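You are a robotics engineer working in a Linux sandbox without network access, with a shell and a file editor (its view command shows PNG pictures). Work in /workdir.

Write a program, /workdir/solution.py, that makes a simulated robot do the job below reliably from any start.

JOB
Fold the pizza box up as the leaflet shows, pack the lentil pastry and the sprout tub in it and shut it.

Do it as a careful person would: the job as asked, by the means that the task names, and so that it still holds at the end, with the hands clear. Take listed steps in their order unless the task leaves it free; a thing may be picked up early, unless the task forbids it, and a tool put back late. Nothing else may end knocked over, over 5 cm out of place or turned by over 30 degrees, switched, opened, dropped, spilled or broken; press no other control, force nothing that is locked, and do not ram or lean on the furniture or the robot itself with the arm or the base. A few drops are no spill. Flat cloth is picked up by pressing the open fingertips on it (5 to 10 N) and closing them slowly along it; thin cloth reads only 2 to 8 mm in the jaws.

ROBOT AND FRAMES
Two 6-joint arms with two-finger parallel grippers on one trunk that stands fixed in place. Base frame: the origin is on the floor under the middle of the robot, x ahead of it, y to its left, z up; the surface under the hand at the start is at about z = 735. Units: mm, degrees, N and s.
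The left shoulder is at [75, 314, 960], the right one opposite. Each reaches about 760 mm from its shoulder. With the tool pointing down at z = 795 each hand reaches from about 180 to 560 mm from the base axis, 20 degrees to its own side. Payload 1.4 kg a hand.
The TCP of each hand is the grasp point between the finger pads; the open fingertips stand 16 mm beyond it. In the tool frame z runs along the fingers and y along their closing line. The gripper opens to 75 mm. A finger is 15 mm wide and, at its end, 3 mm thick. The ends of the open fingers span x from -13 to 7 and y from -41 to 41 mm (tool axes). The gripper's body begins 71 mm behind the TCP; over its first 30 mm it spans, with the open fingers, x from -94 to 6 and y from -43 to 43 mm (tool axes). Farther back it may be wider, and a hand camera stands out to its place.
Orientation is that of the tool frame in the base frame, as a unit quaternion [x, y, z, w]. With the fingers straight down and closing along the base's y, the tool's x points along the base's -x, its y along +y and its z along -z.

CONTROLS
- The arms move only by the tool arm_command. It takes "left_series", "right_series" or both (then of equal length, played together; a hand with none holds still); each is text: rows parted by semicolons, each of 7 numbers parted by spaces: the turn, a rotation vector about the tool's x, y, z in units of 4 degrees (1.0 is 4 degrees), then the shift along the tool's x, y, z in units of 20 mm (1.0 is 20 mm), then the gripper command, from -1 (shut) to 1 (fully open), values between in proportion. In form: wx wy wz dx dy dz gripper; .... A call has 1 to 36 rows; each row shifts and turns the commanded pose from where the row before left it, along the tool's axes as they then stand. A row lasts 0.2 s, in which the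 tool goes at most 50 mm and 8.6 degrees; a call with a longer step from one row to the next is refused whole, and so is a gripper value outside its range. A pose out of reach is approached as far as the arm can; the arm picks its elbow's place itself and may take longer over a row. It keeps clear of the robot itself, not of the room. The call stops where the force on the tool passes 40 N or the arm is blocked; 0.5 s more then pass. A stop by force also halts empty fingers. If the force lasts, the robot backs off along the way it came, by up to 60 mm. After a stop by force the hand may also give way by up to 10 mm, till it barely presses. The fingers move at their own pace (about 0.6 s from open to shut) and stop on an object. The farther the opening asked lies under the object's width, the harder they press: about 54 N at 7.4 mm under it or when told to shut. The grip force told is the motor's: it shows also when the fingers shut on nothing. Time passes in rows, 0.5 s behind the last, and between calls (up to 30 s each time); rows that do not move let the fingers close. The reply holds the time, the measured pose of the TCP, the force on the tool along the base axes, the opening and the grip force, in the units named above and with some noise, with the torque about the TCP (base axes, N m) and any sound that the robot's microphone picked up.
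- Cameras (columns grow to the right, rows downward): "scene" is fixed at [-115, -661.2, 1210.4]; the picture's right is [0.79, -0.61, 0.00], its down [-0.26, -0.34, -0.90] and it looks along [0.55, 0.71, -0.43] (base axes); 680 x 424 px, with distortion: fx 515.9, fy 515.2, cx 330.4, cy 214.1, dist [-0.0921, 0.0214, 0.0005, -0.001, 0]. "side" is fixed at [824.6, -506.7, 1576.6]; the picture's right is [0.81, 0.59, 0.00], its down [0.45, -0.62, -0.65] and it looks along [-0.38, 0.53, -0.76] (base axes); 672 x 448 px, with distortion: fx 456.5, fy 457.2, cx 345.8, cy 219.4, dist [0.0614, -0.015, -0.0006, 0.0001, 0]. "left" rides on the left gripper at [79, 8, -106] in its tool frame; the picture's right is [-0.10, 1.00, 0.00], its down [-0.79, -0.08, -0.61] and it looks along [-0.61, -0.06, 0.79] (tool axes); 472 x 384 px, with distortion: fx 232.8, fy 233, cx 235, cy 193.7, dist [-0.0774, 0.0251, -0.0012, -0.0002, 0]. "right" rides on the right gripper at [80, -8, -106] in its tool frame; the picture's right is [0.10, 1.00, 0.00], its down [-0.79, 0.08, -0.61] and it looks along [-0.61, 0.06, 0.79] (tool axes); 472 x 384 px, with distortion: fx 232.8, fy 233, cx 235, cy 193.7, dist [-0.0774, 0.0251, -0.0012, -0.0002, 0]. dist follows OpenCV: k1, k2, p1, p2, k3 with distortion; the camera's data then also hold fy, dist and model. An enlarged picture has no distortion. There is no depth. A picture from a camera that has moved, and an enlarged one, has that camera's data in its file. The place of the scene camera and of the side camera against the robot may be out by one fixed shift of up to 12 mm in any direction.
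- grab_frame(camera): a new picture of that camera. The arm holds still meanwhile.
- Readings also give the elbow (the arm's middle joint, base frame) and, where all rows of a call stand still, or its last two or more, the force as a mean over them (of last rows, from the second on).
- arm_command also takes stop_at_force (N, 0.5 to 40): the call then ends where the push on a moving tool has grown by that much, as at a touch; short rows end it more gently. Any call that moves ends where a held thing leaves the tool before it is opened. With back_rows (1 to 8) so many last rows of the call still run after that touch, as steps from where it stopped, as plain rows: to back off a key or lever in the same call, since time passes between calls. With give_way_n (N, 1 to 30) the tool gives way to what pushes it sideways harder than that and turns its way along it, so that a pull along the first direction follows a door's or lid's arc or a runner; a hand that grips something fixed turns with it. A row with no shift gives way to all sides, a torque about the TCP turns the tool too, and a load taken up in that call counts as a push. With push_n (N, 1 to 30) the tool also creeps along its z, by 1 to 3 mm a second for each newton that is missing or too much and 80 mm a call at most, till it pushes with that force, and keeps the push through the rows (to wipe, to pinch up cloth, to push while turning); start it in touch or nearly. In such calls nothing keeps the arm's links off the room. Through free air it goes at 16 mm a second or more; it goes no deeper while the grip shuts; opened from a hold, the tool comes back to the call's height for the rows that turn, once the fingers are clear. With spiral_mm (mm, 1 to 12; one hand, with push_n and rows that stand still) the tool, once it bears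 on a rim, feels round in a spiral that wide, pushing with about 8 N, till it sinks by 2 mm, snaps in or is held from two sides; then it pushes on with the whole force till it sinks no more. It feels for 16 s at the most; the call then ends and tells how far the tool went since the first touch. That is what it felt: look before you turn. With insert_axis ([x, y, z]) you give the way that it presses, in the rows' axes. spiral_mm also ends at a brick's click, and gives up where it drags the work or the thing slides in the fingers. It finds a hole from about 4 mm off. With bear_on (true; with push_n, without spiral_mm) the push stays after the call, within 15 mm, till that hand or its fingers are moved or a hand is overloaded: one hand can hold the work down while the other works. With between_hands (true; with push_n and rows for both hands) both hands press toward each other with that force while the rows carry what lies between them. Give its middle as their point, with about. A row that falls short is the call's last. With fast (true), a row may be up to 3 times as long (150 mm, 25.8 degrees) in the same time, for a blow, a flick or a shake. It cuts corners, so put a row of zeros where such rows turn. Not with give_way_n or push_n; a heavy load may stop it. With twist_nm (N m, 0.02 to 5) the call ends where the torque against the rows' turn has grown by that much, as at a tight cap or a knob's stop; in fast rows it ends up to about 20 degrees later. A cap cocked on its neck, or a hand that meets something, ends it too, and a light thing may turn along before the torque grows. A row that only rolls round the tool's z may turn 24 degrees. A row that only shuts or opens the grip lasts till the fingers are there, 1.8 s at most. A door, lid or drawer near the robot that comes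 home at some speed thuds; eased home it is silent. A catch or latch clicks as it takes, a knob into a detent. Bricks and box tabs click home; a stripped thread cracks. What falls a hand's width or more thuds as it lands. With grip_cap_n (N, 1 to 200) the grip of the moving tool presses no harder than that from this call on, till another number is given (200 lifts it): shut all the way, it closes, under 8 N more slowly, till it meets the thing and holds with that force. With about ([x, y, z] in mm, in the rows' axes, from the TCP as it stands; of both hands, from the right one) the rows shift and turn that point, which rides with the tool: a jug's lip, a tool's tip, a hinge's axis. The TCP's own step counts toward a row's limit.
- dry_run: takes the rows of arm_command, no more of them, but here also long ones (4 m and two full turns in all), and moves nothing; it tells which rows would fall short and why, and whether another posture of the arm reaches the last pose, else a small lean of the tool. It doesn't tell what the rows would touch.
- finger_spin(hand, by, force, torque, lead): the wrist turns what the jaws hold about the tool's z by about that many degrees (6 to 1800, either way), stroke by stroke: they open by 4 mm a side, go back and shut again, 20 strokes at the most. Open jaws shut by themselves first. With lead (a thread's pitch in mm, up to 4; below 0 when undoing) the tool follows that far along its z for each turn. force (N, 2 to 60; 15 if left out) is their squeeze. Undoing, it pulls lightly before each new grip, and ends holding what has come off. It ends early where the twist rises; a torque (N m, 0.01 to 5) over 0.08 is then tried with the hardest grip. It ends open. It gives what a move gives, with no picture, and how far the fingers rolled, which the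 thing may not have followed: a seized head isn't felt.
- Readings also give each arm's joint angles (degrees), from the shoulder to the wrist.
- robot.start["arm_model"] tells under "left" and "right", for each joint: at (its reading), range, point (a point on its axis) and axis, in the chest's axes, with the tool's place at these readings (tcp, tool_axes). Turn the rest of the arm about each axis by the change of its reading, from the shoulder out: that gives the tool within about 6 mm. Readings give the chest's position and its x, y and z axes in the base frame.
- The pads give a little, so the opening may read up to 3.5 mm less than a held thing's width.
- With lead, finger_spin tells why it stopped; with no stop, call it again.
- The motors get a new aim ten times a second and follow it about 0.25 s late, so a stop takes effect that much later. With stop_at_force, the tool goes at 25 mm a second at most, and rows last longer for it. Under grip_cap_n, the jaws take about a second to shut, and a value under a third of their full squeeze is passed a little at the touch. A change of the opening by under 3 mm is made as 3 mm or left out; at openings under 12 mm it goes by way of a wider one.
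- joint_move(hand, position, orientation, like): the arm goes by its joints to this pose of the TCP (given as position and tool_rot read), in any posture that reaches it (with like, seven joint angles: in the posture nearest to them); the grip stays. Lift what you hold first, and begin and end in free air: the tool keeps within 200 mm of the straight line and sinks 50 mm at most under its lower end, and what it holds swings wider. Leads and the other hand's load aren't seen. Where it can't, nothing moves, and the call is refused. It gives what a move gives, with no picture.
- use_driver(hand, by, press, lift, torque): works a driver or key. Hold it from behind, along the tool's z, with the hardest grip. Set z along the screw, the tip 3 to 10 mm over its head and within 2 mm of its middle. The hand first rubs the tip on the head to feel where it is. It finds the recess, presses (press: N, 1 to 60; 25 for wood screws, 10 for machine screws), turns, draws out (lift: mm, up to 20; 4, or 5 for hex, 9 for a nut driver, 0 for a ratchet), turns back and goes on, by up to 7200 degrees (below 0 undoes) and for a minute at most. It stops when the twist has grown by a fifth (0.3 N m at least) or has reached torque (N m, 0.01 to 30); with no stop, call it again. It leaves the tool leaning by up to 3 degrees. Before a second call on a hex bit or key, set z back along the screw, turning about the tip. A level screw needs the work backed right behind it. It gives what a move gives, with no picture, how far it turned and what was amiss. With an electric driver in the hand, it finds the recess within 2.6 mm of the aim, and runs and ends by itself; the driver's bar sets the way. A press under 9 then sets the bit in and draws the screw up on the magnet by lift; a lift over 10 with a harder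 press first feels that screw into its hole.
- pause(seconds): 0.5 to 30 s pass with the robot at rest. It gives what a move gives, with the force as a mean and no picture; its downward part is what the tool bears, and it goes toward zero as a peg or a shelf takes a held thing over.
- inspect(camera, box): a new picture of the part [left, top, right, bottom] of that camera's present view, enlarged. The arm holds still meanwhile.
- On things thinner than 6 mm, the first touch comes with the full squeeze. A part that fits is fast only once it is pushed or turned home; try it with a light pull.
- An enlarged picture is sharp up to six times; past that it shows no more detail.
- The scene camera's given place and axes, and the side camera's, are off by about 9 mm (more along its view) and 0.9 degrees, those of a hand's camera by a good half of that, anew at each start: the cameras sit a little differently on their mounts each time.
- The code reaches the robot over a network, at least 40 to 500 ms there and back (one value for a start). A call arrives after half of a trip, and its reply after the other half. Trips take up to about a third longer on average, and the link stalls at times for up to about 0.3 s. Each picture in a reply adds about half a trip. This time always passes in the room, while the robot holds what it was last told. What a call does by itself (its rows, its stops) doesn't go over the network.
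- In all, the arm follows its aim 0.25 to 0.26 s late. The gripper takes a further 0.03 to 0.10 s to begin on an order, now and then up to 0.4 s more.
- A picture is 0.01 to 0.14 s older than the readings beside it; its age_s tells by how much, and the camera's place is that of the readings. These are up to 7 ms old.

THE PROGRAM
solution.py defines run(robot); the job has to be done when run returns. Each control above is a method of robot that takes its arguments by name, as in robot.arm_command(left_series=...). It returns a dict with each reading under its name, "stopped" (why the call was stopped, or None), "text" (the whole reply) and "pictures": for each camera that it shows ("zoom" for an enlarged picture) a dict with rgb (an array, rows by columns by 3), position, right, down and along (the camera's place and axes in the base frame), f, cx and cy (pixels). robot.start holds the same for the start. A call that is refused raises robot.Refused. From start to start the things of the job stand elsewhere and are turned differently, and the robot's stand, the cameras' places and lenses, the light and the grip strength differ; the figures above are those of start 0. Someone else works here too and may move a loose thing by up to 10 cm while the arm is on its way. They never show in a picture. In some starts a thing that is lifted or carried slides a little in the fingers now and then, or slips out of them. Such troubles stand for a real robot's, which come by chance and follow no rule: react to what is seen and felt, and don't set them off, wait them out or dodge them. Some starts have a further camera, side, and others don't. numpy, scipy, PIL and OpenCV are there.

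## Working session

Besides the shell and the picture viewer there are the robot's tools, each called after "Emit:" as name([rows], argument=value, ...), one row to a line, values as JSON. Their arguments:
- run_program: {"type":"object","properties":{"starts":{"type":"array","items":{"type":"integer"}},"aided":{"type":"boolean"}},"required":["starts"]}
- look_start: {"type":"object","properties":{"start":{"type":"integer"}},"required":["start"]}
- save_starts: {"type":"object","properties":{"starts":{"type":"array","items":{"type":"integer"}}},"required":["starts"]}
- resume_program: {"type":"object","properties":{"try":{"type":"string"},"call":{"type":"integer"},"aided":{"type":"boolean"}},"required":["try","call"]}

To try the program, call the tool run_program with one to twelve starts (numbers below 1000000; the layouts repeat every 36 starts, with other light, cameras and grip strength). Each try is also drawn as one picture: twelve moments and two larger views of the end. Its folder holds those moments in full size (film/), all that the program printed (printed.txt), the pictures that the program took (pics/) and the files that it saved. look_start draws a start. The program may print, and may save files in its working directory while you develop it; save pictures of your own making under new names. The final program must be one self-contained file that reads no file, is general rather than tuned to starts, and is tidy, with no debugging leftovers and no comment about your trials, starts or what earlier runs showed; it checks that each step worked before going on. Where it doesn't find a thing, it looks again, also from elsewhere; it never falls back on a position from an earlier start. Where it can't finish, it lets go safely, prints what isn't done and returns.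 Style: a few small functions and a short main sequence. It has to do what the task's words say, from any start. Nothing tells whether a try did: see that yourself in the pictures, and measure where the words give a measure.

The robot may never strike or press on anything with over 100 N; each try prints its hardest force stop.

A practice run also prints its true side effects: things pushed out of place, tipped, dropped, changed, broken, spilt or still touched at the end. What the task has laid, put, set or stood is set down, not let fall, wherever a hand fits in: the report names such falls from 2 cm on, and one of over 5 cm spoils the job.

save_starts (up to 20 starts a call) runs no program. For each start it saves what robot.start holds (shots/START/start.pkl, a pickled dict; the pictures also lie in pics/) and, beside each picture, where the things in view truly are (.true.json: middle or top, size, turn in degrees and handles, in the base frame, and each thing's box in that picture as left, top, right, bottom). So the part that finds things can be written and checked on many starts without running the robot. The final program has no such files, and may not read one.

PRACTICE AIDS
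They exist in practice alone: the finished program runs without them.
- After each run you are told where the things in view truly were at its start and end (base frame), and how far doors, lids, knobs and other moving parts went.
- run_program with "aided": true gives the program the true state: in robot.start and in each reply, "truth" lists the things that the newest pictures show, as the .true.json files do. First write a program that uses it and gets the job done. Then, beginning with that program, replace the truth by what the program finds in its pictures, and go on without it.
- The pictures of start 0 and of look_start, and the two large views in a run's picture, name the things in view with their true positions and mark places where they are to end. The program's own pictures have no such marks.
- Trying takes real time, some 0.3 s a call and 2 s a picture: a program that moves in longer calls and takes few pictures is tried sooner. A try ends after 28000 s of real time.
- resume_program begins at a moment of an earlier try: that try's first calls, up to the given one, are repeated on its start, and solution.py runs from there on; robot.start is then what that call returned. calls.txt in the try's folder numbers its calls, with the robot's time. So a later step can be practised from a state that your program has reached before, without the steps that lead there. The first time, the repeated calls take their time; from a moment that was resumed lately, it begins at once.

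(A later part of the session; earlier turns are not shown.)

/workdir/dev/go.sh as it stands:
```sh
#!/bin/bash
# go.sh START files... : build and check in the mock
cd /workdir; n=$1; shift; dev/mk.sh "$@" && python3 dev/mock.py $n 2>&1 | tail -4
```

```bash
cd /workdir; cat src/h_fold.py src/j_tray.py
```

```text
# ---------------------------------------------------------------- ways to take hold of the card

FINGER = 3.0  # thickness at the tip


class Stance:
    """A hand astride a crease. Places are (out, up) from the crease; at angle 90 the fingers point straight down."""

    def __init__(self, belief, name, hand, facing=1, along=0, lean=0):
        self.belief, self.hand, self.facing, self.along, self.lean = belief, hand, facing, along, lean
        parent, point, way, _ = PANELS[name]
        line = np.cross(Z, way)
        crease = pose(np.column_stack([way, line, Z]), np.array([*point, CARD / 2]) + np.abs(line) * along)
        self.crease = panel_poses(belief.angles())[parent] @ crease

    def frame(self):
        return self.belief.box() @ self.crease

    def tip(self, finger):
        """The fingertip that stands this far outward of the hand's middle, in the tool's frame."""
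        return TIP + Y * self.facing * finger

    def pose(self, angle, place, finger=0.0):
        R = turn(Y, 90 - angle) @ turn(X, -self.lean) @ np.column_stack([self.facing * Y, self.facing * X, -Z])
        return self.frame() @ pose(R, (place[0], 0, place[1]) - R @ self.tip(finger))

    def holding(self, angle, radius):
        """The pose that holds the panel by its faces, the tips this far from the crease."""
        return self.pose(angle, radius * way_of(angle))

    def spanning(self, outer, inner):
        """The pose and the opening that have the two fingertips at these places."""
        opening = np.linalg.norm(outer - inner)
        return self.pose(90 + heading_of(outer - inner), outer, opening / 2), opening


def outer_face(angle, radius, off=0):
    """A place on the outside of a panel that stands at this angle."""
    return radius * way_of(angle) + (CARD / 2 + off) * way_of(angle - 90)


def best_stance(rig, name, hand, poses, alongs=(0,), leans=(0,), enough=8):
    """The stance in which the arm has most room for the poses that it has to take."""
    def merit(stance):
        room = rig.room(hand, poses(stance))
        return min(room, enough) + room / 20 - abs(stance.lean) / 10 - abs(stance.along - np.mean(alongs)) / 50

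    return max((Stance(rig.belief, name, hand, *choice) for choice in product((1, -1), alongs, leans)), key=merit)


class Grasp:
    """A hold on a panel's faces: the fingertips at a point of the flat blank, pointing along a heading."""

    def __init__(self, belief, name, point, heading, facing):
        self.belief, self.name = belief, name
        z = np.array([*way_of(heading), 0])
        self.flat = tip_at(np.column_stack([np.cross(facing * Z, z), facing * Z, z]), (*point, CARD / 2))

    def pose(self, angles, back=0):
        """The hand's pose when the named creases stand at these angles, drawn back along the fingers by `back`."""
        panel = panel_poses({**self.belief.angles(), **angles})[self.name]
        return self.belief.box() @ panel @ self.flat @ pose(p=-Z * back)

    def path(self, first, last, count):
        first, last = ({**self.belief.angles(), **angles} for angles in (first, last))
        return [self.pose({name: first[name] + (last[name] - first[name]) * (i + 1) / count for name in first})
                for i in range(count)]

    def sweep(self, first, top, last):
        """Poses of the whole way: in, through these angles, and out."""
        ends = [self.pose(first, 60), self.pose(first), self.pose(last, 80)]
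        return ends + self.path(first, top, 4) + self.path(top, last, 4)


def sprung_back(angle):
    """Where a crease comes to rest after it was bent this far."""
    return 0.62 * (angle - 16)


def bear_down(rig, hand, pose_for, force):
    """Press with this force; `pose_for` gives the pose to tell for a force. Returns the force to ask for."""
    asked = 0.6 * force
    for _ in range(3):
        rig.move(hand, [pose_for(asked)], step=6)
        asked += np.clip(0.8 * (force - rig.force(hand)[2]), -10, 10)
    return asked


def press(rig, hand, spots, force, lean=12, goal=None):
    """Hold the blank down with the shut fingers on one of these spots, which the arm also reaches at the goal."""
    boxes = [rig.belief.box()] + ([] if goal is None else [goal])

    def standing(spot, yaw, out, aside):
        return tip_at(leaning(hand, yaw, out, aside), (*spot, CARD))

    def cost(choice):
        spot, yaw, out, aside = choice
        room = rig.room(hand, [shifted(box @ standing(*choice), Z * z) for box in boxes for z in (-12, 50)])
        return max(0, 8 - room) + np.hypot(out, aside - lean) / 8 + abs(yaw) / 60 + spots.index(spot)

    T = boxes[0] @ standing(*min(product(spots, (0, -45, 45), range(0, 33, 8), (lean, lean + 12)), key=cost))
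    rig.park(OTHER[hand])
    rig.travel(hand, [shifted(T, Z * 45), shifted(T, Z * 6)], 0)
    rig.busy.add(hand)
    bear_down(rig, hand, lambda asked: bearing(hand, T, TIP, -Z * asked), force)


def is_at(rig, place, within):
    return (np.abs(rig.belief["box"] - place) < within).all()


def hold_front(rig, place):
    """Pinch the finished front wall with the left hand, and slide the box to a place."""
    T = Stance(rig.belief, "front", "left").pose(90, (-3.4, 18))
    rig.travel("left", [shifted(T, Z * 50), T], 36)
    rig.busy.add("left")
    rig.move("left", [T, T], 0)
    if not 6 < rig.width("left") < 14:
        raise Trouble("the left hand has not got the front wall")
    if not is_at(rig, place, (8, 8, 3)):
        rig.go("left", [on_table(*place) @ inv(rig.belief.box()) @ rig.tool("left")], step=12)
        rig.belief.expect("box", place, [3, 3, 2])
        survey(rig)


def pinch(rig, hand, T):
    """Shut the fingers on a panel."""
    rig.busy.add(hand)
    rig.move(hand, [T] * 3, 0)
    if rig.width(hand) < 0.8:
        raise Trouble(f"the {hand} hand missed the card")


# ---------------------------------------------------------------- folding the tray
# Each action returns the angles at which it should have left the creases that it worked.

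WORK = 372, -55, 0  # where both arms reach all of the box
EAR_REST = {BACK: 90, FRONT: 76}  # the front ears have to spring against their wall, to be caught under its top


def drag(rig, place):
    """Slide the blank under a fingertip of each hand."""
    start, goal, force = rig.belief.box(), on_table(*place), 14
    way = np.linalg.norm(apply(goal - start, [(0, 115, 0), (0, -170, 0)]), axis=1).max()
    end = 1 + 12 / way  # the arms give this much before the blank follows
    press(rig, "left", [(0, 115), (-50, 115), (-50, 170)], force, 0, between(start, goal, end))
    press(rig, "right", [(0, -170), (-50, -170)], force, 0, between(start, goal, end))
    told = {hand: inv(start) @ rig.told(hand) for hand in HANDS}
    tips = {hand: apply(inv(start) @ rig.tool(hand), TIP) for hand in HANDS}
    past = {hand: np.zeros(3) for hand in HANDS}
    for share in [*np.linspace(0, end, int(way / 35) + 2)[1:], end, end]:
        box = between(start, goal, share)
        rig.play({hand: [(shifted(box @ told[hand], past[hand]), 0)] for hand in HANDS}, step=8)
        for hand in HANDS:
            short = apply(box, tips[hand]) - apply(rig.tool(hand), TIP)
            past[hand] += *(0.6 * short[:2]), (rig.force(hand)[2] - force) / 4
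    rig.belief.expect("box", place, [6, 6, 3])


def bring_blank(rig, place):
    for _ in range(4):
        if is_at(rig, place, (14, 18, 4)):
            return
        attempt(rig, drag, place)
        survey(rig)
    raise Trouble("the blank would not slide within reach")


class Foot:
    """The right hand astride a side wall: its inner fingertip pins the base down, the outer one works the wall."""

    def __init__(self, rig, name, inset):
        self.inset, self.force = inset, 25

        def poses(stance):
            self.stance = stance
            return [self.pose(88, OPEN, 0, 60), self.pose(88, 68), self.squeezing(120 if inset > 25 else 95)[0]]

        self.stance = best_stance(rig, name, "right", poses, alongs=(0, -20, -40), leans=(0, 8, 15, 22), enough=18)
        rig.travel("right", [self.pose(88, OPEN, 0, up) for up in (60, 5)], OPEN)
        rig.busy.add("right")
        self.force = bear_down(rig, "right", lambda asked: self.pose(88, OPEN, asked), self.force)

    def pose(self, angle, opening, force=None, up=0):
        force = self.force if force is None else force
        T = self.stance.pose(angle, (-self.inset, CARD / 2 + up + FINGER * max(0, way_of(angle - 90)[1])), -opening / 2)
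        return bearing("right", T, self.stance.tip(-opening / 2), self.stance.frame()[:3, :3] @ (-force / 9, 0, -force))

    def squeezing(self, wall):
        """The pose and the opening that have the outer fingertip on the face of the wall at this angle."""
        tilt = np.interp(wall, (80, 120), (25, 38))
        opening = (self.inset * way_of(wall)[1] + CARD / 2) / way_of(wall - tilt)[1]
        return self.pose(90 + tilt, opening), opening

    def leaving(self, opening):
        return [(self.pose(90, opening, self.force * share), opening) for share in (1, 0.5, 0)]


def raise_wall(rig, side):
    """Squeeze a side wall toward a fingertip on the base: first its edge, tilting the hand, then its face."""
    bring_blank(rig, np.add(rig.home, (6, 0, 0)) if side == NEAR else WORK)
    name = SIDE[side]
    angle = rig.belief.angle(name)
    reach = outer_face(angle, WALL)[0]
    foot = Foot(rig, name, min(68 - reach, 57))
    span = foot.inset + reach
    if angle < 55:
        rig.move("right", [foot.pose(88, span + 3)] + [foot.pose(88, span)] * 3, span - 10, grip_cap_n=10.5)
        while foot.inset + 12 < rig.width("right") < span - 5.5:
            span = rig.width("right")
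            rig.move("right", [foot.pose(90, span - 12)] * 3, span - 15)
        span = rig.width("right")
    if angle < 55 and span > foot.inset + 12:
        tilts = [(85, 0), (85, 0)] * int(angle < 8) + [(92, 0), (99, 1), (106, 2.5), (112, 4.5), (117, 6)]
        rig.move("right", [foot.pose(tilt, span - less) for tilt, less in tilts], span - 20)
        width = rig.width("right")
        rig.play({"right": [(foot.pose(110, width + 6), width + 6)] + foot.leaving(min(OPEN, span + 6))})
        return {name: angle + 13}
    top = np.interp(foot.inset, (28, 57), (135, 160))
    track = [foot.squeezing(a) for a in np.linspace(max(angle, 80), top, 9)]
    rig.play({"right": track}, step=8, grip_cap_n=12)
    rig.robot.pause(seconds=4)
    rig.play({"right": track[-2::-2] + foot.leaving(max(65, foot.inset + 15))})
    return {name: sprung_back(top)}


def roll_ear(rig, hand, side, end):
    """Take an ear from above, by its faces, and turn it well past square."""
    name, top, radius = f"{SIDE[side]} {END[end]} ear", 16 + EAR_REST[end] / 0.62, 42
    angle = rig.belief.angle(name)
    rig.belief.expect(SIDE[side], min(90, rig.belief.angle(SIDE[side])), 3)

    def merit(choice):
        stance, first = choice
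        room = rig.room(hand, [stance.holding(a, radius) for a in (first, 60, 105, top)])
        return min(8, room) - abs(abs(stance.lean) - 90) / 20 - (first - angle) / 10

    stances = [Stance(rig.belief, name, hand, facing, side * 115.7, -side * end * lean)
               for facing in (1, -1) for lean in (60, 75, 90, 105)]
    stance, first = max(product(stances, angle + np.arange(0, 31, 10)), key=merit)
    astride, held = stance.pose(first, radius * way_of(angle)), stance.holding(first, radius)
    rig.travel(hand, [shifted(astride, Z * 40), astride], 36)
    rig.play({hand: [(astride, 20), (between(astride, held, 0.5), 8)]})
    pinch(rig, hand, held)
    rig.move(hand, [stance.holding(a, radius) for a in np.linspace(first, top, 16)])
    rig.robot.pause(seconds=5)
    rig.move(hand, [stance.holding(a, radius) for a in np.linspace(top, sprung_back(top), 8)])
    rig.let_go(hand)
    return {name: EAR_REST[end]}


def fold_ears(rig, end):
    bring_blank(rig, WORK)
    hand, spot = ("left", (0, -220)) if end == FRONT else ("right", (0, 165))
    press(rig, OTHER[hand], [spot], 18)
    expected = {}
    for side in SIDE:
        if rig.belief.angle(f"{SIDE[side]} {END[end]} ear") < EAR_REST[end] - 10:
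            expected.update(roll_ear(rig, hand, side, end))
    return expected


def raise_front(rig):
    """Push a fingertip against the front panel's free edge and swing it up."""
    bring_blank(rig, WORK)
    press(rig, "right", [(0, -30)], 27, lean=20)
    stance = best_stance(rig, "front", "left", lambda s: [s.pose(90, (100, 0))])

    def edge(angle, bite):
        bend = 0.6 * min(angle, 12)
        return WALL * way_of(angle) + 6.7 * way_of(angle + bend) + (45.3 - bite) * way_of(angle + 2 * bend)

    def at(place):
        return stance.pose(90, place, -FINGER)

    rig.travel("left", [at((104, 30)), at((104, 6))], 0)
    rig.busy.add("left")
    rig.move("left", [at((104, -4))], step=4)
    rig.move("left", [at((90, -5))] + [at((80, up)) for up in (-5, -3, -2, -1, 0, 1, 2, 3, 4, 6, 8)])
    rig.lead("left", [(at(edge(a, max(20 - a / 5, 11 + a / 12)) + (0, 1)), 0) for a in [*np.linspace(6, 86, 17), 86]], 6)
    rig.move("left", [at(edge(a, bite)) for a, bite in ((70, 14), (55, 10), (45, 0), (40, -15))], step=12)
    return {"front": 36, "top": 18, "inner": 3}


def crease_top(rig):
    """Take the inner wall by its faces and bend it over the front wall's top."""
    front, top, inner = (rig.belief.angle(name) for name in ("front", "top", "inner"))
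    stance = Stance(rig.belief, "front", "left", lean=25)

    def at(front, top, radius=5):
        return stance.pose(front + top, WALL * way_of(front) + radius * way_of(front + top))

    first, bent, last = (front, top + inner), (20, 104), (45, sprung_back(104))
    rig.travel("left", [at(*first, radius) for radius in (75, 40, 5)], 30)
    pinch(rig, "left", at(*first))
    rig.lead("left", [(at(*key), 0) for key in [*np.linspace(first, bent, 15), bent]], 4)
    rig.robot.pause(seconds=4)
    rig.move("left", [at(*key) for key in np.linspace(bent, last, 8)])
    rig.play({"left": [(at(*last), 20), (at(*last), 34), (at(*last, 75), 34)]})
    rig.busy.remove("left")
    return {"front": front, "top": 53, "inner": inner}


def astride(stance, opening, up):
    """The fingers pointing down on both sides of the front wall, the outer one on its face."""
    return stance.pose(91, (CARD / 2, up), max(opening, 10) / 2), opening


def rolling(stance):
    """The way of a hand that pushes the front wall up with one finger and draws the inner wall down with the other."""
    front0, top0, inner0 = (stance.belief.angle(name) for name in ("front", "top", "inner"))

    def pushing(front, off=0):
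        return stance.pose(np.interp(front, (30, 88), (32, 24)), outer_face(front, 29, off), OPEN / 2), OPEN

    def bending(total, off):
        top = min(88, max(top0, total - 8 - inner0))
        ridge = WALL * way_of(89) + 6.7 * way_of(89 + top)
        return stance.spanning(outer_face(89, 29), ridge + outer_face(89 + max(total, top0 + inner0), 33, off))

    down = [astride(stance, *key) for key in ((36, 26), (33, 19), (30, 13), (28, 10))]
    if front0 > 75 and top0 + inner0 > 160:
        return [astride(stance, 36, up) for up in (110, 60)] + down
    under = pushing(front0, 6)[0]
    return ([(shifted(under @ pose(p=-Z * 60), Z * 5), OPEN), (under, OPEN)]
            + [pushing(a) for a in (*np.linspace(front0, 88, 4), 88)]
            + [bending(*key) for key in ((0, 8), (70, 0), (86, 0), (102, 0), (118, 0))] + down)


def roll_front(rig):
    """Roll the inner wall over the ears, squeeze it home and stroke it down till its tabs click."""
    press(rig, "right", [(0, -30)], 27, lean=20)
    stance = best_stance(rig, "front", "left", lambda s: [T for T, _ in rolling(s)], leans=range(-30, 31, 10))
    track, clicks = rolling(stance), rig.clicks
    rig.travel("left", [track[0][0], track[1][0]], track[0][1])
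    rig.busy.add("left")
    rig.lead("left", track[2:], 1)
    for _ in range(4):
        closing = (22, 10), (16, 11), (0, 13), (0, 14), (0, 14), (0, 14)
        rig.play({"left": [astride(stance, *key) for key in closing]}, grip_cap_n=200)
        rig.play({"left": [astride(stance, 0, up) for up in (13, 13, 13, 11, 9, 7, 5, 3, 1, 0, 0)]}, grip_cap_n=4)
        if rig.clicks > clicks:
            return {"front": 90, "top": 80, "inner": 98}
    raise Trouble("the tabs did not click")
```

```bash
cd /workdir; cat src/k_lid.py src/l_food.py src/m_main.py; cat dev/peek.py dev/from.py dev/st.py dev/log.sh dev/spy.sh dev/mk.sh
```

```text
# ---------------------------------------------------------------- the lid

def flap_grasp(rig, first, top, last, before=lambda grasp: []):
    def merit(choice):
        room = rig.room("right", before(choice[0]) + choice[0].sweep(first, top, last))
        return min(room, 8) + room / 30 - abs(choice[1]) / 10

    return max(((Grasp(rig.belief, "flap", (0, -330), 90 + slant, facing), slant)
                for slant in range(-30, 31, 15) for facing in (1, -1)), key=merit)[0]


def bend(rig, grasp, first, top, last, hold):
    """With the right hand on a panel, take the creases through these angles, hold at the top and let go."""
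    rig.move("right", grasp.path(first, top, 18))
    rig.robot.pause(seconds=hold)
    rig.move("right", grasp.path(top, last, 9))
    rig.play({"right": [(grasp.pose(last), 20), (grasp.pose(last), 28), (grasp.pose(last, 80), 28)]})
    rig.busy.remove("right")


def raise_lid(rig):
    """Tip the box up on its front edge so that the right hand gets at the flap, and stand the back wall up."""
    hold_front(rig, WORK)
    lifted, level = {"back": -4, "lid": -2, "flap": 12}, {"back": 22, "lid": 5, "flap": 5}
    top, last = {"back": 90, "lid": 14, "flap": 8}, {"back": 42, "lid": 8, "flap": 0}
    holder, box = rig.told("left"), rig.belief.box()

    def tipped(T, angle):
        return box @ about((0, END_Y + CARD / 2, 0), turn(X, -angle)) @ inv(box) @ T

    def approach(grasp):
        return [tipped(grasp.pose(lifted, back), 14) for back in (45, 0)]

    grasp = flap_grasp(rig, level, top, last, approach)
    rig.go("left", [tipped(holder, angle) for angle in (5, 10, 14)])
    try:
        rig.travel("right", approach(grasp), 70)
        pinch(rig, "right", rig.told("right"))
    except Trouble:
        rig.let_go("right")
        rig.move("left", [tipped(holder, angle) for angle in (10, 5, 0)])
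        raise
    angles, path = np.linspace(12, 0, 7), grasp.path(lifted, level, 7)
    rig.play({"left": [(tipped(holder, angle), 0) for angle in angles],
              "right": [(tipped(T, angle), 0) for T, angle in zip(path, angles)]})
    bend(rig, grasp, level, top, last, 4)
    return {"back": 29, "lid": 10}


def fold_wing(rig, side):
    """Turn the box so that the right hand can follow this wing all the way, and roll the wing well past square."""
    hold_front(rig, {NEAR: (445, 10, -13), FAR: (400, 10, -28)}[side])
    name, angles = SIDE[side] + " wing", rig.belief.angles()
    top = {name: 162, "back": {NEAR: 60, FAR: 85}[side] - angles["lid"]}
    last = {name: sprung_back(162), "back": 45}

    def plan(slant, ahead):
        grasp = Grasp(rig.belief, name, (side * 112, -276), 90 + side * slant, side)
        first = {name: angles[name] + ahead, "back": angles["back"] - 9 * way_of(ahead)[1]}
        return min(rig.room("right", grasp.sweep(first, top, last)), 10) - ahead / 15 - slant / 5, grasp, first

    _, grasp, first = max((plan(*choice) for choice in product((10, 15, 20), range(0, 61, 15))), key=lambda p: p[0])
    rig.travel("right", [grasp.pose(first, 60), grasp.pose(first)], 50)
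    pinch(rig, "right", grasp.pose(first))
    bend(rig, grasp, first, top, last, 5)
    return {name: 91, "back": angles["back"], "lid": angles["lid"]}


def fold_flap(rig):
    hold_front(rig, rig.home)
    top, last = {"flap": 115, "back": 22, "lid": 10}, {"flap": sprung_back(115), "back": 29, "lid": 10}
    grasp = flap_grasp(rig, {}, top, last)
    rig.travel("right", [grasp.pose({}, 60), grasp.pose({})], 50)
    pinch(rig, "right", grasp.pose({}))
    bend(rig, grasp, {}, top, last, 1)
    return {"flap": 58, "back": 29, "lid": 10}


def push_lid_over(rig):
    """Push the lid over with the right fingertips while the left ones keep the box from sliding."""
    back0, lid0 = rig.belief.angle("back"), rig.belief.angle("lid")
    keys = [(0, 0, 155, 42), (50, 10, 150, 45), (70, 12, 140, 50), (90, 14, 110, 55), (90, 28, 80, 55),
            (90, 42, 60, 55), (90, 54, 55, 55), (90, 62, 55, 55), (90, 62, 55, 55)]

    def touching(stance, back, lid, radius, angle, off=0):
        back, lid = max(back, back0), max(lid, lid0)
        return stance.pose(angle, WALL * way_of(back) + outer_face(back + lid, radius, off), -FINGER)

    def approach(stance):
        return [touching(stance, *keys[0], 14) @ pose(p=-Z * back) for back in (50, 0)]

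    def poses(stance):
        return approach(stance) + [touching(stance, *key) for key in keys] + [stance.pose(50, (2, 25), -FINGER)]

    stance = best_stance(rig, "back", "right", poses, (-20, 0, 20), range(-30, 31, 10))
    stop = Stance(rig.belief, "front", "left").pose(50, (2, 14), -FINGER)
    rig.travel("left", [stop @ pose(p=-Z * 30), stop], 0)
    rig.travel("right", approach(stance), 0)
    rig.busy.update(HANDS)
    rig.lead("right", [(touching(stance, *key), 0) for key in keys], 2)
    rig.move("left", [stop @ pose(p=-Z * 40)])
    rig.busy.remove("left")
    return stance


def shut(rig):
    """Lower the lid under one left finger, push the flap in behind the front wall with the other, and press home."""
    back = push_lid_over(rig)
    survey(rig, {"back": 90, "lid": 59})
    front = Stance(rig.belief, "front", "left")

    def on_lid(slope, ahead, depth=-CARD / 2):
        return (-2 * END_Y, WALL) + (LID + ahead) * way_of(slope) + depth * way_of(slope - 90)

    def jaws(slope, ahead, depth, behind):
        return front.spanning(on_lid(slope, ahead, depth), on_lid(slope, behind))

    lowering = [front.pose(85, on_lid(slope, -25), -33) for slope in (38, 30, 22, 17)]
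    rig.travel("left", lowering[:1], 66)
    rig.busy.add("left")
    rig.move("left", lowering[1:], step=10)
    rig.move("right", [shifted(rig.told("right"), Z * 15)] + [back.pose(50, p, -FINGER) for p in ((25, 75), (22, 30))], step=15)
    rig.lead("right", [(back.pose(50, (out, 30), -FINGER), 0) for out in (8, 2.5, 1.5)], 1)
    rig.lead("left", [jaws(*key) for key in ((17, 25, 20, -25), (17, 14, 25, -25), (17, 5, 27, -30), (17, -4, 27, -38),
                                             (17, -12, 27, -45), (17, -14, 27, -47), (14, -14, 27, -47),
                                             (11, -12, 27, -47))], 1)
    rig.lead("left", [jaws(*key) for key in ((10, -2, 12, -47), (8, 10, 0, -47), (4, 12, -10, -47), (0, 12, -12, -47),
                                             (-1, 12, -12, -47))], 2)
    rig.robot.pause(seconds=5)
    rig.move("right", [back.pose(50, (30, 40), -FINGER)])
    return {"back": 88, "lid": 92, "flap": 88}


# ---------------------------------------------------------------- the food

Food = namedtuple("Food", "name length width height squeeze")
PASTRY = Food("lentil pastry", 116, 44, 29, 4)
TUB = Food("sprout tub", 56, 56, 34, 8)


def food_grips(rig, food, place, goal):
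    """The left hand's poses on a food that lies at these two (x, y, yaw), leaning alike."""
    def gripping(lean, x, y, yaw):
        if food is TUB:
            yaw = heading_of((x, y) - arm_base("left")[1][:2])
        both = [pose(turn(Z, yaw + flip) @ leaning("left", 0, lean), (x, y, TABLE + 22)) for flip in (0, 180)]
        return max(((rig.room("left", [T, shifted(T, Z * 65)]), T) for T in both), key=lambda pair: pair[0])

    def merit(lean):
        return min(8, gripping(lean, *place)[0], gripping(lean, *goal)[0]) - lean / 10

    lean = max(range(0, 36, 5), key=merit)
    return gripping(lean, *place)[1], gripping(lean, *goal)[1]


def move_food(rig, food, place, goal, floor, lift):
    """Carry a food from where it lies to the goal, `floor` above the table, and set it down."""
    rig.travel("left", [shifted(food_grips(rig, food, place, goal)[0], Z * 70)], OPEN)
    T, U = food_grips(rig, food, find_food(rig, food, place), goal)
    U = shifted(U, Z * (floor + 1))
    rig.go("left", [shifted(T, Z * 55)], food.width + 22)
    rig.go("left", [T], step=10)
    rig.busy.add("left")
    rig.move("left", [T] * 9, 0, grip_cap_n=food.squeeze)
    width = rig.width("left")
    if abs(width - food.width) > 12:
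        raise Trouble(f"the fingers did not get the {food.name}")
    try:
        for path, step in (([shifted(T, Z * lift)], 10), ([shifted(U, Z * lift)], 15), ([U], 6)):
            rig.go("left", path, step=step)
            if rig.width("left") < width - 12:
                raise Trouble(f"the {food.name} slipped out of the fingers")
    except Trouble:
        here = rig.tool("left")
        if rig.width("left") > width - 12:
            rig.move("left", [shifted(here, Z * (U - here)[2, 3])], step=5, stop_at_force=8)
        raise
    rig.let_go("left")


def clear_way(rig):
    """Move food that lies where the blank has to go farther to the left."""
    start = rig.belief.corners()
    limit = max(start[:, 1].max(), apply(on_table(*rig.home) @ inv(rig.belief.box()), start)[:, 1].max()) + 20
    for food in sorted((PASTRY, TUB), key=lambda food: -find_food(rig, food)[1]):
        for _ in range(4):
            x, y, yaw = find_food(rig, food)
            if y - food.length / 2 > limit:
                break
            attempt(rig, move_food, food, (x, y, yaw), (min(x, 540), limit + 25 + food.length / 2, 90), 0, 42)
        else:
            raise Trouble(f"the {food.name} is still in the way")


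def spine(rig, food, place):
    """Points along the middle of a food that lies at (x, y, yaw), in the box frame."""
    half = (food.length - food.width) / 2
    points = place[:2] + np.linspace(-half, half, 9)[:, None] * way_of(place[2])
    return apply(inv(rig.belief.box()), np.pad(points, ((0, 0), (0, 1))))[:, :2]


def in_tray(rig, food, place):
    return (np.abs(spine(rig, food, place)) + food.width / 2 < (SIDE_X + 6, END_Y + 6)).all()


def free_spot(rig, food):
    """Where in the tray a food goes: the pastry along the near wall, the tub well clear of it."""
    if food is PASTRY:
        return -36, -2
    pastry = spine(rig, PASTRY, find_food(rig, PASTRY))
    return max(product((34, 0, -34), (15, 34, -15, -34)),
               key=lambda spot: min(64, np.linalg.norm(pastry - spot, axis=1).min()))


def pack(rig, food):
    for _ in range(5):
        survey(rig)
        place = find_food(rig, food)
        if in_tray(rig, food, place):
            return
        goal = *apply(rig.belief.box(), (*free_spot(rig, food), 0))[:2], rig.belief["box"][2] + 90
        attempt(rig, move_food, food, place, goal, CARD, 62)
    raise Trouble(f"the {food.name} is not in the box")


# ---------------------------------------------------------------- the job

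def attempt(rig, action, *details):
    """Do an action and take the hands off, also where it goes wrong. Returns what the action does, else None."""
    try:
        return action(rig, *details)
    except (Trouble, rig.robot.Refused) as trouble:
        print(f"{action.__name__}: {trouble}")
        rig.aim = {hand: tool_pose(rig.now, hand) for hand in HANDS}
    finally:
        for hand in HANDS:
            rig.let_go(hand)


def until(rig, wanted, tries, action, *details):
    """Repeat an action, with a look after each go, till the creases stand at least at the wanted angles."""
    def short():
        return max(angle - rig.belief.angle(name) for name, angle in wanted.items())

    for _ in range(tries):
        if short() <= 0:
            return
        survey(rig, attempt(rig, action, *details) or wanted)
    if short() > 9:
        raise Trouble(f"the {', '.join(wanted)} would not stay folded")


def get_ready(rig):
    find_box(rig)
    for hand in HANDS:
        calibrate(rig, hand)
    survey(rig)
    rig.home = max(WORK[0], table_edge(rig) + 80), *WORK[1:]
    clear_way(rig)
    bring_blank(rig, rig.home)
    for hand in HANDS:
        calibrate(rig, hand)
    survey(rig)


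def fold_sides(rig):
    for side, name in SIDE.items():
        until(rig, {name: 80}, 14, raise_wall, side)


def fold_all_ears(rig):
    for end in (BACK, FRONT):
        until(rig, {f"{name} {END[end]} ear": EAR_REST[end] - 10 for name in SIDE.values()}, 3, fold_ears, end)


def fold_front(rig):
    until(rig, {"front": 28}, 5, raise_front)
    until(rig, {"top": 42}, 3, crease_top)
    for _ in range(4):
        clicks = rig.clicks
        survey(rig, attempt(rig, roll_front) or {"front": 70, "top": 65, "inner": 60})
        if rig.clicks > clicks and rig.belief.angle("front") > 80:
            return
    raise Trouble("the tabs would not click home")


def fold_lid(rig):
    until(rig, {"back": 20}, 4, raise_lid)
    for side, name in SIDE.items():
        until(rig, {name + " wing": 86}, 3, fold_wing, side)
    until(rig, {"flap": 48}, 3, fold_flap)


def pack_food(rig):
    for food in (PASTRY, TUB):
        pack(rig, food)


def shut_box(rig):
    for _ in range(4):
        until(rig, {"flap": 48}, 3, fold_flap)
        survey(rig, attempt(rig, shut) or {"back": 60, "lid": 50, "flap": 50})
        if rig.belief.angle("back") + rig.belief.angle("lid") > 176:
            return
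    raise Trouble("the lid would not stay shut")


STEPS = [("bring the blank within reach", get_ready), ("fold the side walls up", fold_sides),
         ("fold the ears in", fold_all_ears), ("fold the front wall up and over", fold_front),
         ("fold the lid, its wings and its flap", fold_lid), ("pack the food", pack_food), ("shut the box", shut_box)]


def run(robot):
    rig = Rig(robot)
    for done, (_, step) in enumerate(STEPS):
        try:
            step(rig)
        except (Trouble, robot.Refused) as trouble:
            for hand in HANDS:
                rig.let_go(hand)
            print(f"Stopped, as {trouble}. Not done: {'; '.join(text for text, _ in STEPS[done:])}.")
            return
    print("The box is folded, packed and shut.")
def _play(self,tracks,*a,_old=Rig.play,**k):
    r=_old(self,tracks,*a,**k); s=self.robot
    if not globals().get('MOCK') and s.tag.startswith(PEEK[0]) and PEEK[1] in tracks and PEEK[1] in self.busy:
        h=PEEK[1]; keep=self.now
        for c in self.lenses:
            if c in ('scene','side'): s.grab_frame(camera=c)
        st=Stance(self.belief,PEEK[2],h); T=inv(st.frame())@self.tool(h); tip=apply(T,TIP)
        print('  ~',s.n+CALL0,'e%.0f'%heading_of(-T[[0,2],2]),'(%.1f,%.1f)'%(tip[0],tip[2]),'o%.1f g%.0f'%(self.width(h),keep[h+'_grasp_force']),fmt(st.frame()[:3,[0,2]].T@self.force(h)),changes(self))
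    return r
Rig.play=_play
_ch=changes
def changes(rig):
    A=rig.robot.truth()[1]
    return _ch(rig)+(' <%.1f %.1f %.1f>'%(A['front'],A['top'],A['inner']) if A and A.get('inner',0)>85 else '')
FIRST=5
"""st.py RUN NAME : write dev/state.py holding the saved belief, print the call number"""
import sys,re,base64,zlib,glob
run=glob.glob(f'/workdir/runs/{sys.argv[1]}*')[0]
n=re.findall(rf'SAVED {sys.argv[2]} call (\d+)',open(run+'/saved.txt').read())[-1]
open('/workdir/dev/state.py','w').write(f"STATE={base64.b64encode(zlib.compress(open(f'{run}/{sys.argv[2]}.pkl','rb').read()))!r}\nCALL0={n}\n"); print(run,'call',n)
#!/bin/bash
cd /workdir; for d in $(ls -d runs/* | tail -${1:-1}); do echo "== $d"; sed "s/'//g; s/; the commanded pose.*//; s/out of reach, approached as far as the arm can/OOR/" $d/log.txt | tr -s ' ' | sed 's/\[ /[/g' | cut -c1-${2:-160} | grep -v '^- *$' | tr '\n' '|' | sed 's/ *|/ | /g'; echo; done
#!/bin/bash
# spy.sh RUN FROM TO
awk -v a=$2 -v b=$3 '$1>=a && $1<=b' /workdir/runs/$1*/spy.txt | sed "s/arm_command//; s/_series//g; s/'//g; s/\[\]$//; s/, /,/g; s/: /:/g; s/the force on the tool passed its limit at/F/" | grep -v inspect | cut -c1-${4:-130}
#!/bin/bash
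cd /workdir; cat src/[a-y]_*.py dev/dlib.py "$@" > solution.py; python3 -m py_compile solution.py
```

```bash
cd /workdir; time dev/go.sh 7 dev/aid.py; cat dev/mock.py
```

```text
mock ok 640 calls 1018 s {'let_go/l': 5, 'raise_lid/r': 1}
"""kinematic mock: python3 dev/mock.py START  (runs solution.py; pictures are blank)"""
import sys,os,pickle,json,glob,runpy,numpy as np
from scipy.spatial.transform import Rotation as Rot
class Mock:
    class Refused(Exception): pass
    def __init__(s,n,G,start=None):
        s.G=G; s.start=start or pickle.load(open(f'/workdir/shots/{n}/start.pkl','rb'))
        if start is None: s.start['truth']=[t for f in glob.glob(f'/workdir/shots/{n}/pics/*.true.json') for t in json.load(open(f))['things']]
        s.first=pickle.load(open(f'/workdir/shots/{n}/start.pkl','rb'))
        s.T={h:G['tool_pose'](s.start,h) for h in ('left','right')}; s.o={h:75. for h in s.T}; s.n=0; s.t=0; s.trace=[]; s.rooms={}
    def reply(s):
        import inspect; r=dict(stopped=None,text='click' if 'roll_front' in [f.function for f in inspect.stack(0)] and s.o['left']<1 else '',pictures={},t=s.t,truth=[])
        for h,T in s.T.items():
            r[h+'_position']=T[:3,3].tolist(); r[h+'_tool_rot']=Rot.from_matrix(T[:3,:3]).as_quat().tolist(); r[h+'_force']=[0,0,0]; r[h+'_moment']=[0,0,0]; r[h+'_opening']=s.width(h); r[h+'_grasp_force']=0
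        return r
    def width(s,h):
        import inspect
        names=[f.function for f in inspect.stack(0)]
        if 'move_food' in names and s.o[h]<1: return 48
        if 'hold_front' in names and s.o[h]<1: return 8.6
        if 'raise_wall' in names and s.o[h]<74: return s.o[h]+9
        return max(s.o[h],2.2 if 'pinch' in names else 0)
    def arm_command(s,left_series=None,right_series=None,**kw):
        s.n+=1
        S={h:[list(map(float,r.split())) for r in t.split(';')] for h,t in (('left',left_series),('right',right_series)) if t}
        assert len({len(v) for v in S.values()})==1
        n=len(list(S.values())[0]); assert n<=36; s.t+=n*.2+.7
        for i in range(n):
            for h,R in S.items():
                r=np.array(R[i]); assert abs(r[6])<=1 and np.linalg.norm(r[:3])*4<=8.6 and np.linalg.norm(r[3:6])*20<=50,r
                s.T[h]=s.T[h]@s.G['pose'](s.G['from_rotvec'](r[:3]*4),r[3:6]*20); s.o[h]=(r[6]+1)*37.5
            s.trace.append((s.n,dict(s.T),dict(s.o)))
        import inspect
        who=[f.function for f in inspect.stack(0) if f.filename.endswith('solution.py')]
        who=next((w for w in who if w not in ('f','play','move','go','lead','travel','bear_down','pinch','bend','__init__')),'')
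        for h in S:
            room=min(s.G['arm_joints'](h,T[h])[1] for _,T,_ in s.trace[-n:]); s.rooms[who,h[0]]=min(s.rooms.get((who,h[0]),99),room)
        return s.reply()
    def dry_run(s,**kw): s.n+=1; return dict(text='every row is in reach',stopped=None)
    def pause(s,seconds): s.n+=1; s.t+=seconds; return s.reply()
    def pic(s,c):
        p=dict(s.first['pictures'][c]); p['rgb']=np.full_like(p['rgb'],128)
        if c in s.T:
            C=s.T[c]@s.G['MOUNT'][c]; p.update(position=C[:3,3],right=C[:3,0],down=C[:3,1],along=C[:3,2])
        return p
    def grab_frame(s,camera): s.n+=1; return dict(pictures={camera:s.pic(camera)},text='',stopped=None,truth=[])
    def inspect(s,camera,box): s.n+=1; return dict(pictures={'zoom':s.pic(camera)},text='',stopped=None,truth=[])
if __name__=='__main__':
    os.makedirs('/tmp/mock',exist_ok=True); os.chdir('/tmp/mock')
    G=runpy.run_path('/workdir/solution.py'); G['run'].__globals__['MOCK']=True
    m=Mock(int(sys.argv[1]),G)
    if 'STATE' in G:
        import zlib,base64
        m.start['truth']=[]; ex=pickle.loads(zlib.decompress(base64.b64decode(G['STATE'])))[2]; m.T=dict(ex['aim']); m.o=dict(ex['opening']); m.start.update({k:v for k,v in m.reply().items() if k not in('truth','pictures')})
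    if 1: G['run'](m); print('mock ok',m.n,'calls',round(m.t),'s',{f'{w}/{h}':round(r) for (w,h),r in m.rooms.items() if r<6})
real	0m5.114s
user	0m5.148s
sys	0m0.165s
```

```bash
cd /workdir; python3 dev/st.py 068_start13 s6; printf "FIRST=6\nPEEK=('shut','left','front')\n" > dev/from.py; dev/go.sh 13 dev/aid.py dev/state.py dev/from.py dev/peek.py; ls runs | tail -8; for r in 068_start13 068_start31 068_start7; do echo $r; tail -12 runs/$r/log.txt | cut -c1-200; done
```

```text
/workdir/runs/068_start13 call 1010
mock ok 47 calls 71 s {}
066_start19
067_start19
068_start13
068_start14
068_start27
068_start31
068_start7
068_start9
068_start13
shut [373,-101,-1]
  # 1094 stopped in row 2 (left hand): F 41 N; the commanded pose is now the measured one
shut: the left hand met too much resistance
  # 1095 left hand out of reach, approached as far as the arm can: row 6 (row 6: joint 4 at its end (1 is at the shoulder); short by 11.0 m
shut [366,-148,-5] top:95 inner:84
shut [359,-195,-7]
shut: the left hand did not get where it has to go
shut [356,-210,-7]
shut [347,-254,-9]
shut: the left hand did not get where it has to go
shut [347,-270,-9]
FAILED Trouble('the lid would not stay shut') ['shut_box']
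068_start31
shut: the left hand met too much resistance
shut [397,-55,2] top:93 inner:86 back:86 lid:81 flap:88
shut [398,-101,1]
  # 1114 left hand out of reach, approached as far as the arm can: row 1 (row 1: joint 4 at its end (1 is at the shoulder); short by 9.0 mm
shut [395,-145,-3]
shut [390,-193,-5]
shut: the left hand did not get where it has to go
shut [389,-208,-5]
shut [381,-254,-7]
shut: the left hand did not get where it has to go
shut [381,-267,-7]
FAILED Trouble('the lid would not stay shut') ['shut_box']
068_start7
fold_wing -1 NW:91
fold_wing 1 [404,13,-27]
fold_wing 1 flap:-6 FW:91
fold_flap [373,-52,0]
fold_flap flap:63
- 
move_food pastry 
- 
move_food ut tub [376,-50,1]
shut [376,-46,1] back:90 lid:58
shut back:87 lid:93 flap:87
DONE 837 calls t 1335.6 real 916
```

Emit:
resume_program(try="068_start13", call=1010, aided=true)

```text
start 13: the program ran to its end; ended at 2026 s after 227 calls; force stops 13, the hardest at 69 N; side effects: none; picture: runs/069_start13/film.png
truly, at the start (base frame, mm): pizza box middle [473.0, -244.0, 736.0], turned 174.0 degrees; lentil pastry middle [352.0, 35.0, 749.0], turned -63.0 degrees; pizza box inside top [473.0, -246.0, 738.0], turned 174.0 degrees; sprout tub middle [543.0, 70.0, 752.0], turned -60.0 degrees; pizza box right side middle [363.0, -233.0, 736.0], turned to 0.0 degrees (shut 90.0, open 0.0); pizza box right back ear middle [351.0, -347.0, 736.0], turned to 0.0 degrees (shut 90.0, open 0.0); pizza box back wall middle [461.0, -359.0, 736.0], turned to -0.0 degrees (shut 90.0, open 0.0); pizza box right front ear middle [375.0, -116.0, 736.0], turned to -0.0 degrees (shut 90.0, open 0.0); pizza box right lid wing middle [349.0, -462.0, 736.0], turned to 0.0 degrees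 (shut 90.0, open 0.0); pizza box front wall middle [485.0, -129.0, 736.0], turned to -0.0 degrees (shut 90.0, open 0.0); pizza box lid middle [450.0, -469.0, 736.0], turned to 0.0 degrees (shut 90.0, open 0.0); pizza box left side middle [583.0, -256.0, 736.0], turned to 0.0 degrees (shut 90.0, open 0.0); pizza box left back ear middle [571.0, -370.0, 736.0], turned to 0.0 degrees (shut 90.0, open 0.0); pizza box wall top middle [488.0, -102.0, 736.0], turned to -0.0 degrees (shut 90.0, open 0.0); pizza box inner wall middle [491.0, -75.0, 736.0], turned to 0.0 degrees (shut 90.0, open 0.0); pizza box left lid wing middle [549.0, -483.0, 736.0], turned to 0.0 degrees (shut 90.0, open 0.0)
truly, at the end (base frame, mm): pizza box middle [348.0, -227.0, 736.0], turned 172.0 degrees; lentil pastry middle [312.0, -218.0, 752.0], turned -98.0 degrees; pizza box inside top [348.0, -228.0, 738.0], turned 172.0 degrees; sprout tub middle [382.0, -206.0, 755.0], turned -76.0 degrees; pizza box lid middle [347.0, -237.0, 803.0], turned to 81.2 degrees (shut 90.0, open 0.0); pizza box back wall middle [335.0, -319.0, 761.0], turned to 86.2 degrees (shut 90.0, open 0.0); pizza box left lid wing middle [429.0, -241.0, 786.0], turned to 90.7 degrees (shut 90.0, open 0.0); pizza box left back ear middle [395.0, -323.0, 761.0], turned to 89.3 degrees (shut 90.0, open 0.0); pizza box right back ear middle [277.0, -306.0, 761.0], turned to 89.3 degrees (shut 90.0, open 0.0); pizza box right lid wing middle [267.0, -218.0, 786.0], turned to 90.1 degrees (shut 90.0, open 0.0); pizza box lid flap middle [360.0, -149.0, 803.0], turned to 88.1 degrees (shut 90.0, open 0.0); pizza box left side middle [434.0, -239.0, 761.0], turned to 89.8 degrees (shut 90.0, open 0.0); pizza box right side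 middle [263.0, -214.0, 761.0], turned to 89.8 degrees (shut 90.0, open 0.0); pizza box wall top middle [361.0, -139.0, 784.0], turned to 94.9 degrees (shut 90.0, open 0.0); pizza box inner wall middle [361.0, -143.0, 760.0], turned to 84.2 degrees (shut 90.0, open 0.0); pizza box front wall middle [362.0, -136.0, 761.0], turned to 89.4 degrees (shut 90.0, open 0.0)
truly, parts that move: pizza box right side turns from 90 (shut) to 0 (open) degrees: 0 at the start, 0 to 145.2 on the way, 89.8 at the end; pizza box right back ear turns from 90 (shut) to 0 (open) degrees: 0 at the start, -26.6 to 160.9 on the way, 89.3 at the end; pizza box back wall turns from 90 (shut) to 0 (open) degrees: -0 at the start, -4.6 to 90.9 on the way, 86.2 at the end; pizza box right front ear turns from 90 (shut) to 0 (open) degrees: -0 at the start, -26.6 to 138.6 on the way, 89.6 at the end; pizza box right lid wing turns from 90 (shut) to 0 (open) degrees: 0 at the start, 0 to 158.8 on the way, 90.1 at the end; pizza box front wall turns from 90 (shut) to 0 (open) degrees: -0 at the start, -1.1 to 91.3 on the way, 89.4 at the end; pizza box lid turns from 90 (shut) to 0 (open) degrees: 0 at the start, -1.2 to 82 on the way, 81.2 at the end; pizza box left side turns from 90 (shut) to 0 (open) degrees: 0 at the start, 0 to 147.8 on the way, 89.8 at the end
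```

```bash
cd /workdir; head -45 runs/069_start13/log.txt | cut -c1-170; ls runs/069_start13/pics | head -70 | tr '\n' ' '
```

```text
  ~ 1024 e50 (30.9,41.0) o0.0 g42 [-0,-1] back:90 lid:59 <89.5 81.9 97.2>
shut  <89.5 81.9 97.1>
  ~ 1034 e85 (-9.0,91.5) o66.0 g0 [-1,1] lid:70 <89.5 81.9 97.1>
  ~ 1041 e84 (-13.4,90.5) o54.0 g0 [2,0] [375,-52,0] <89.5 81.9 97.1>
  ~ 1044 e73 (-19.2,84.9) o47.1 g0 [-2,-0]  <89.5 81.9 97.1>
  ~ 1047 e69 (-23.9,82.8) o43.9 g1 [-1,1] back:87 lid:76 flap:70 <89.5 81.9 97.1>
  ~ 1050 e69 (-29.9,79.8) o44.1 g0 [4,2] flap:81 <89.5 81.9 97.1>
  ~ 1053 e68 (-38.7,76.7) o43.3 g1 [6,1] flap:100 <89.5 81.9 97.1>
  ~ 1056 e68 (-40.9,76.9) o43.3 g1 [5,2] flap:104 <89.5 81.9 97.1>
  ~ 1059 e66 (-40.2,67.5) o43.4 g2 [1,1] lid:81 <89.5 81.9 97.1>
  ~ 1062 e64 (-39.4,63.8) o43.3 g2 [2,2]  <89.5 81.9 97.1>
  ~ 1065 e95 (-34.2,76.0) o56.6 g0 [3,5] flap:88 <89.4 81.9 97.1>
  ~ 1068 e97 (-31.1,68.3) o59.3 g0 [2,27] top:90 inner:89 <89.3 90.2 89.0>
  # 1069 stopped in row 2 (left hand): F 42 N; the commanded pose is now the measured one
shut: the left hand met too much resistance
  ~ 1072 e96 (-35.1,122.9) o59.5 g0 [-4,-0] top:93 inner:86 <89.4 92.9 86.2>
shut  <89.4 92.9 86.2>
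  ~ 1099 e51 (31.4,39.5) o0.0 g45 [-1,-3] [372,-94,-1] <89.4 92.9 86.2>
shut  <89.4 92.9 86.2>
  ~ 1111 e85 (-5.9,88.5) o66.0 g0 [-3,-0]  <89.4 92.9 86.2>
  ~ 1118 e84 (-10.9,89.3) o54.0 g0 [3,-0] [367,-125,-5] back:90 lid:77 flap:93 NBE:95 FBE:94 <89.4 92.9 86.2>
  ~ 1121 e73 (-20.2,85.1) o47.1 g0 [-3,0]  <89.4 92.9 86.2>
  ~ 1124 e68 (-25.7,82.4) o43.9 g0 [-3,-1]  <89.4 92.9 86.2>
  ~ 1127 e67 (-34.3,81.3) o43.9 g0 [3,-0]  <89.4 92.9 86.2>
  ~ 1130 e67 (-40.3,78.9) o43.9 g0 [2,0]  <89.4 92.9 86.2>
  ~ 1133 e67 (-42.2,77.3) o43.9 g0 [2,1]  <89.4 92.9 86.2>
  ~ 1136 e63 (-43.6,70.7) o43.9 g1 [-2,-0]  <89.4 92.9 86.2>
  ~ 1139 e60 (-44.3,68.5) o44.1 g1 [-2,5]  <89.4 93.0 86.2>
  ~ 1142 e93 (-37.0,78.5) o57.3 g0 [3,12]  <89.4 93.0 86.2>
  ~ 1145 e95 (-35.9,70.0) o60.1 g0 [-0,32] back:87 lid:81 flap:88
  # 1146 stopped in row 2 (left hand): F 48 N; the commanded pose is now the measured one
shut: the left hand met too much resistance
  ~ 1149 e92 (-44.7,126.0) o60.3 g0 [6,-2] NBE:89 FBE:89
shut 
  ~ 1176 e50 (32.5,42.0) o0.0 g44 [0,-2] [360,-169,-6]
shut 
shut: the left hand did not get where it has to go
shut [357,-184,-7]
  ~ 1215 e50 (27.3,40.4) o0.0 g45 [-3,-3] [350,-219,-8]
shut 
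shut: the left hand did not get where it has to go
shut [348,-227,-8]
FAILED Trouble('the lid would not stay shut') ['shut_box']
1079_left.json 1079_left.png 1092_scene.json 1092_scene.png 1093_side.json 1093_side.png 1096_zoom.json 1096_zoom.png 1097_zoom.json 1097_zoom.png 1098_zoom.json 1098_zoom.png 1102_scene.json 1102_scene.png 1103_side.json 1103_side.png 1109_scene.json 1109_scene.png 1110_side.json 1110_side.png 1112_scene.json 1112_scene.png 1113_side.json 1113_side.png 1115_scene.json 1115_scene.png 1116_side.json 1116_side.png 1118_scene.json 1118_scene.png 1119_side.json 1119_side.png 1121_scene.json 1121_scene.png 1122_side.json 1122_side.png 1124_scene.json 1124_scene.png 1125_side.json 1125_side.png 1127_scene.json 1127_scene.png 1128_side.json 1128_side.png 1130_scene.json 1130_scene.png 1131_side.json 1131_side.png 1133_scene.json 1133_scene.png 1134_side.json 1134_side.png 1136_scene.json 1136_scene.png 1137_side.json 1137_side.png 1140_scene.json 1140_scene.png 1141_side.json 1141_side.png 1148_zoom.json 1148_zoom.png 1149_zoom.json 1149_zoom.png 1150_zoom.json 1150_zoom.png 1151_zoom.json 1151_zoom.png 1167_scene.json 1167_scene.png 
```

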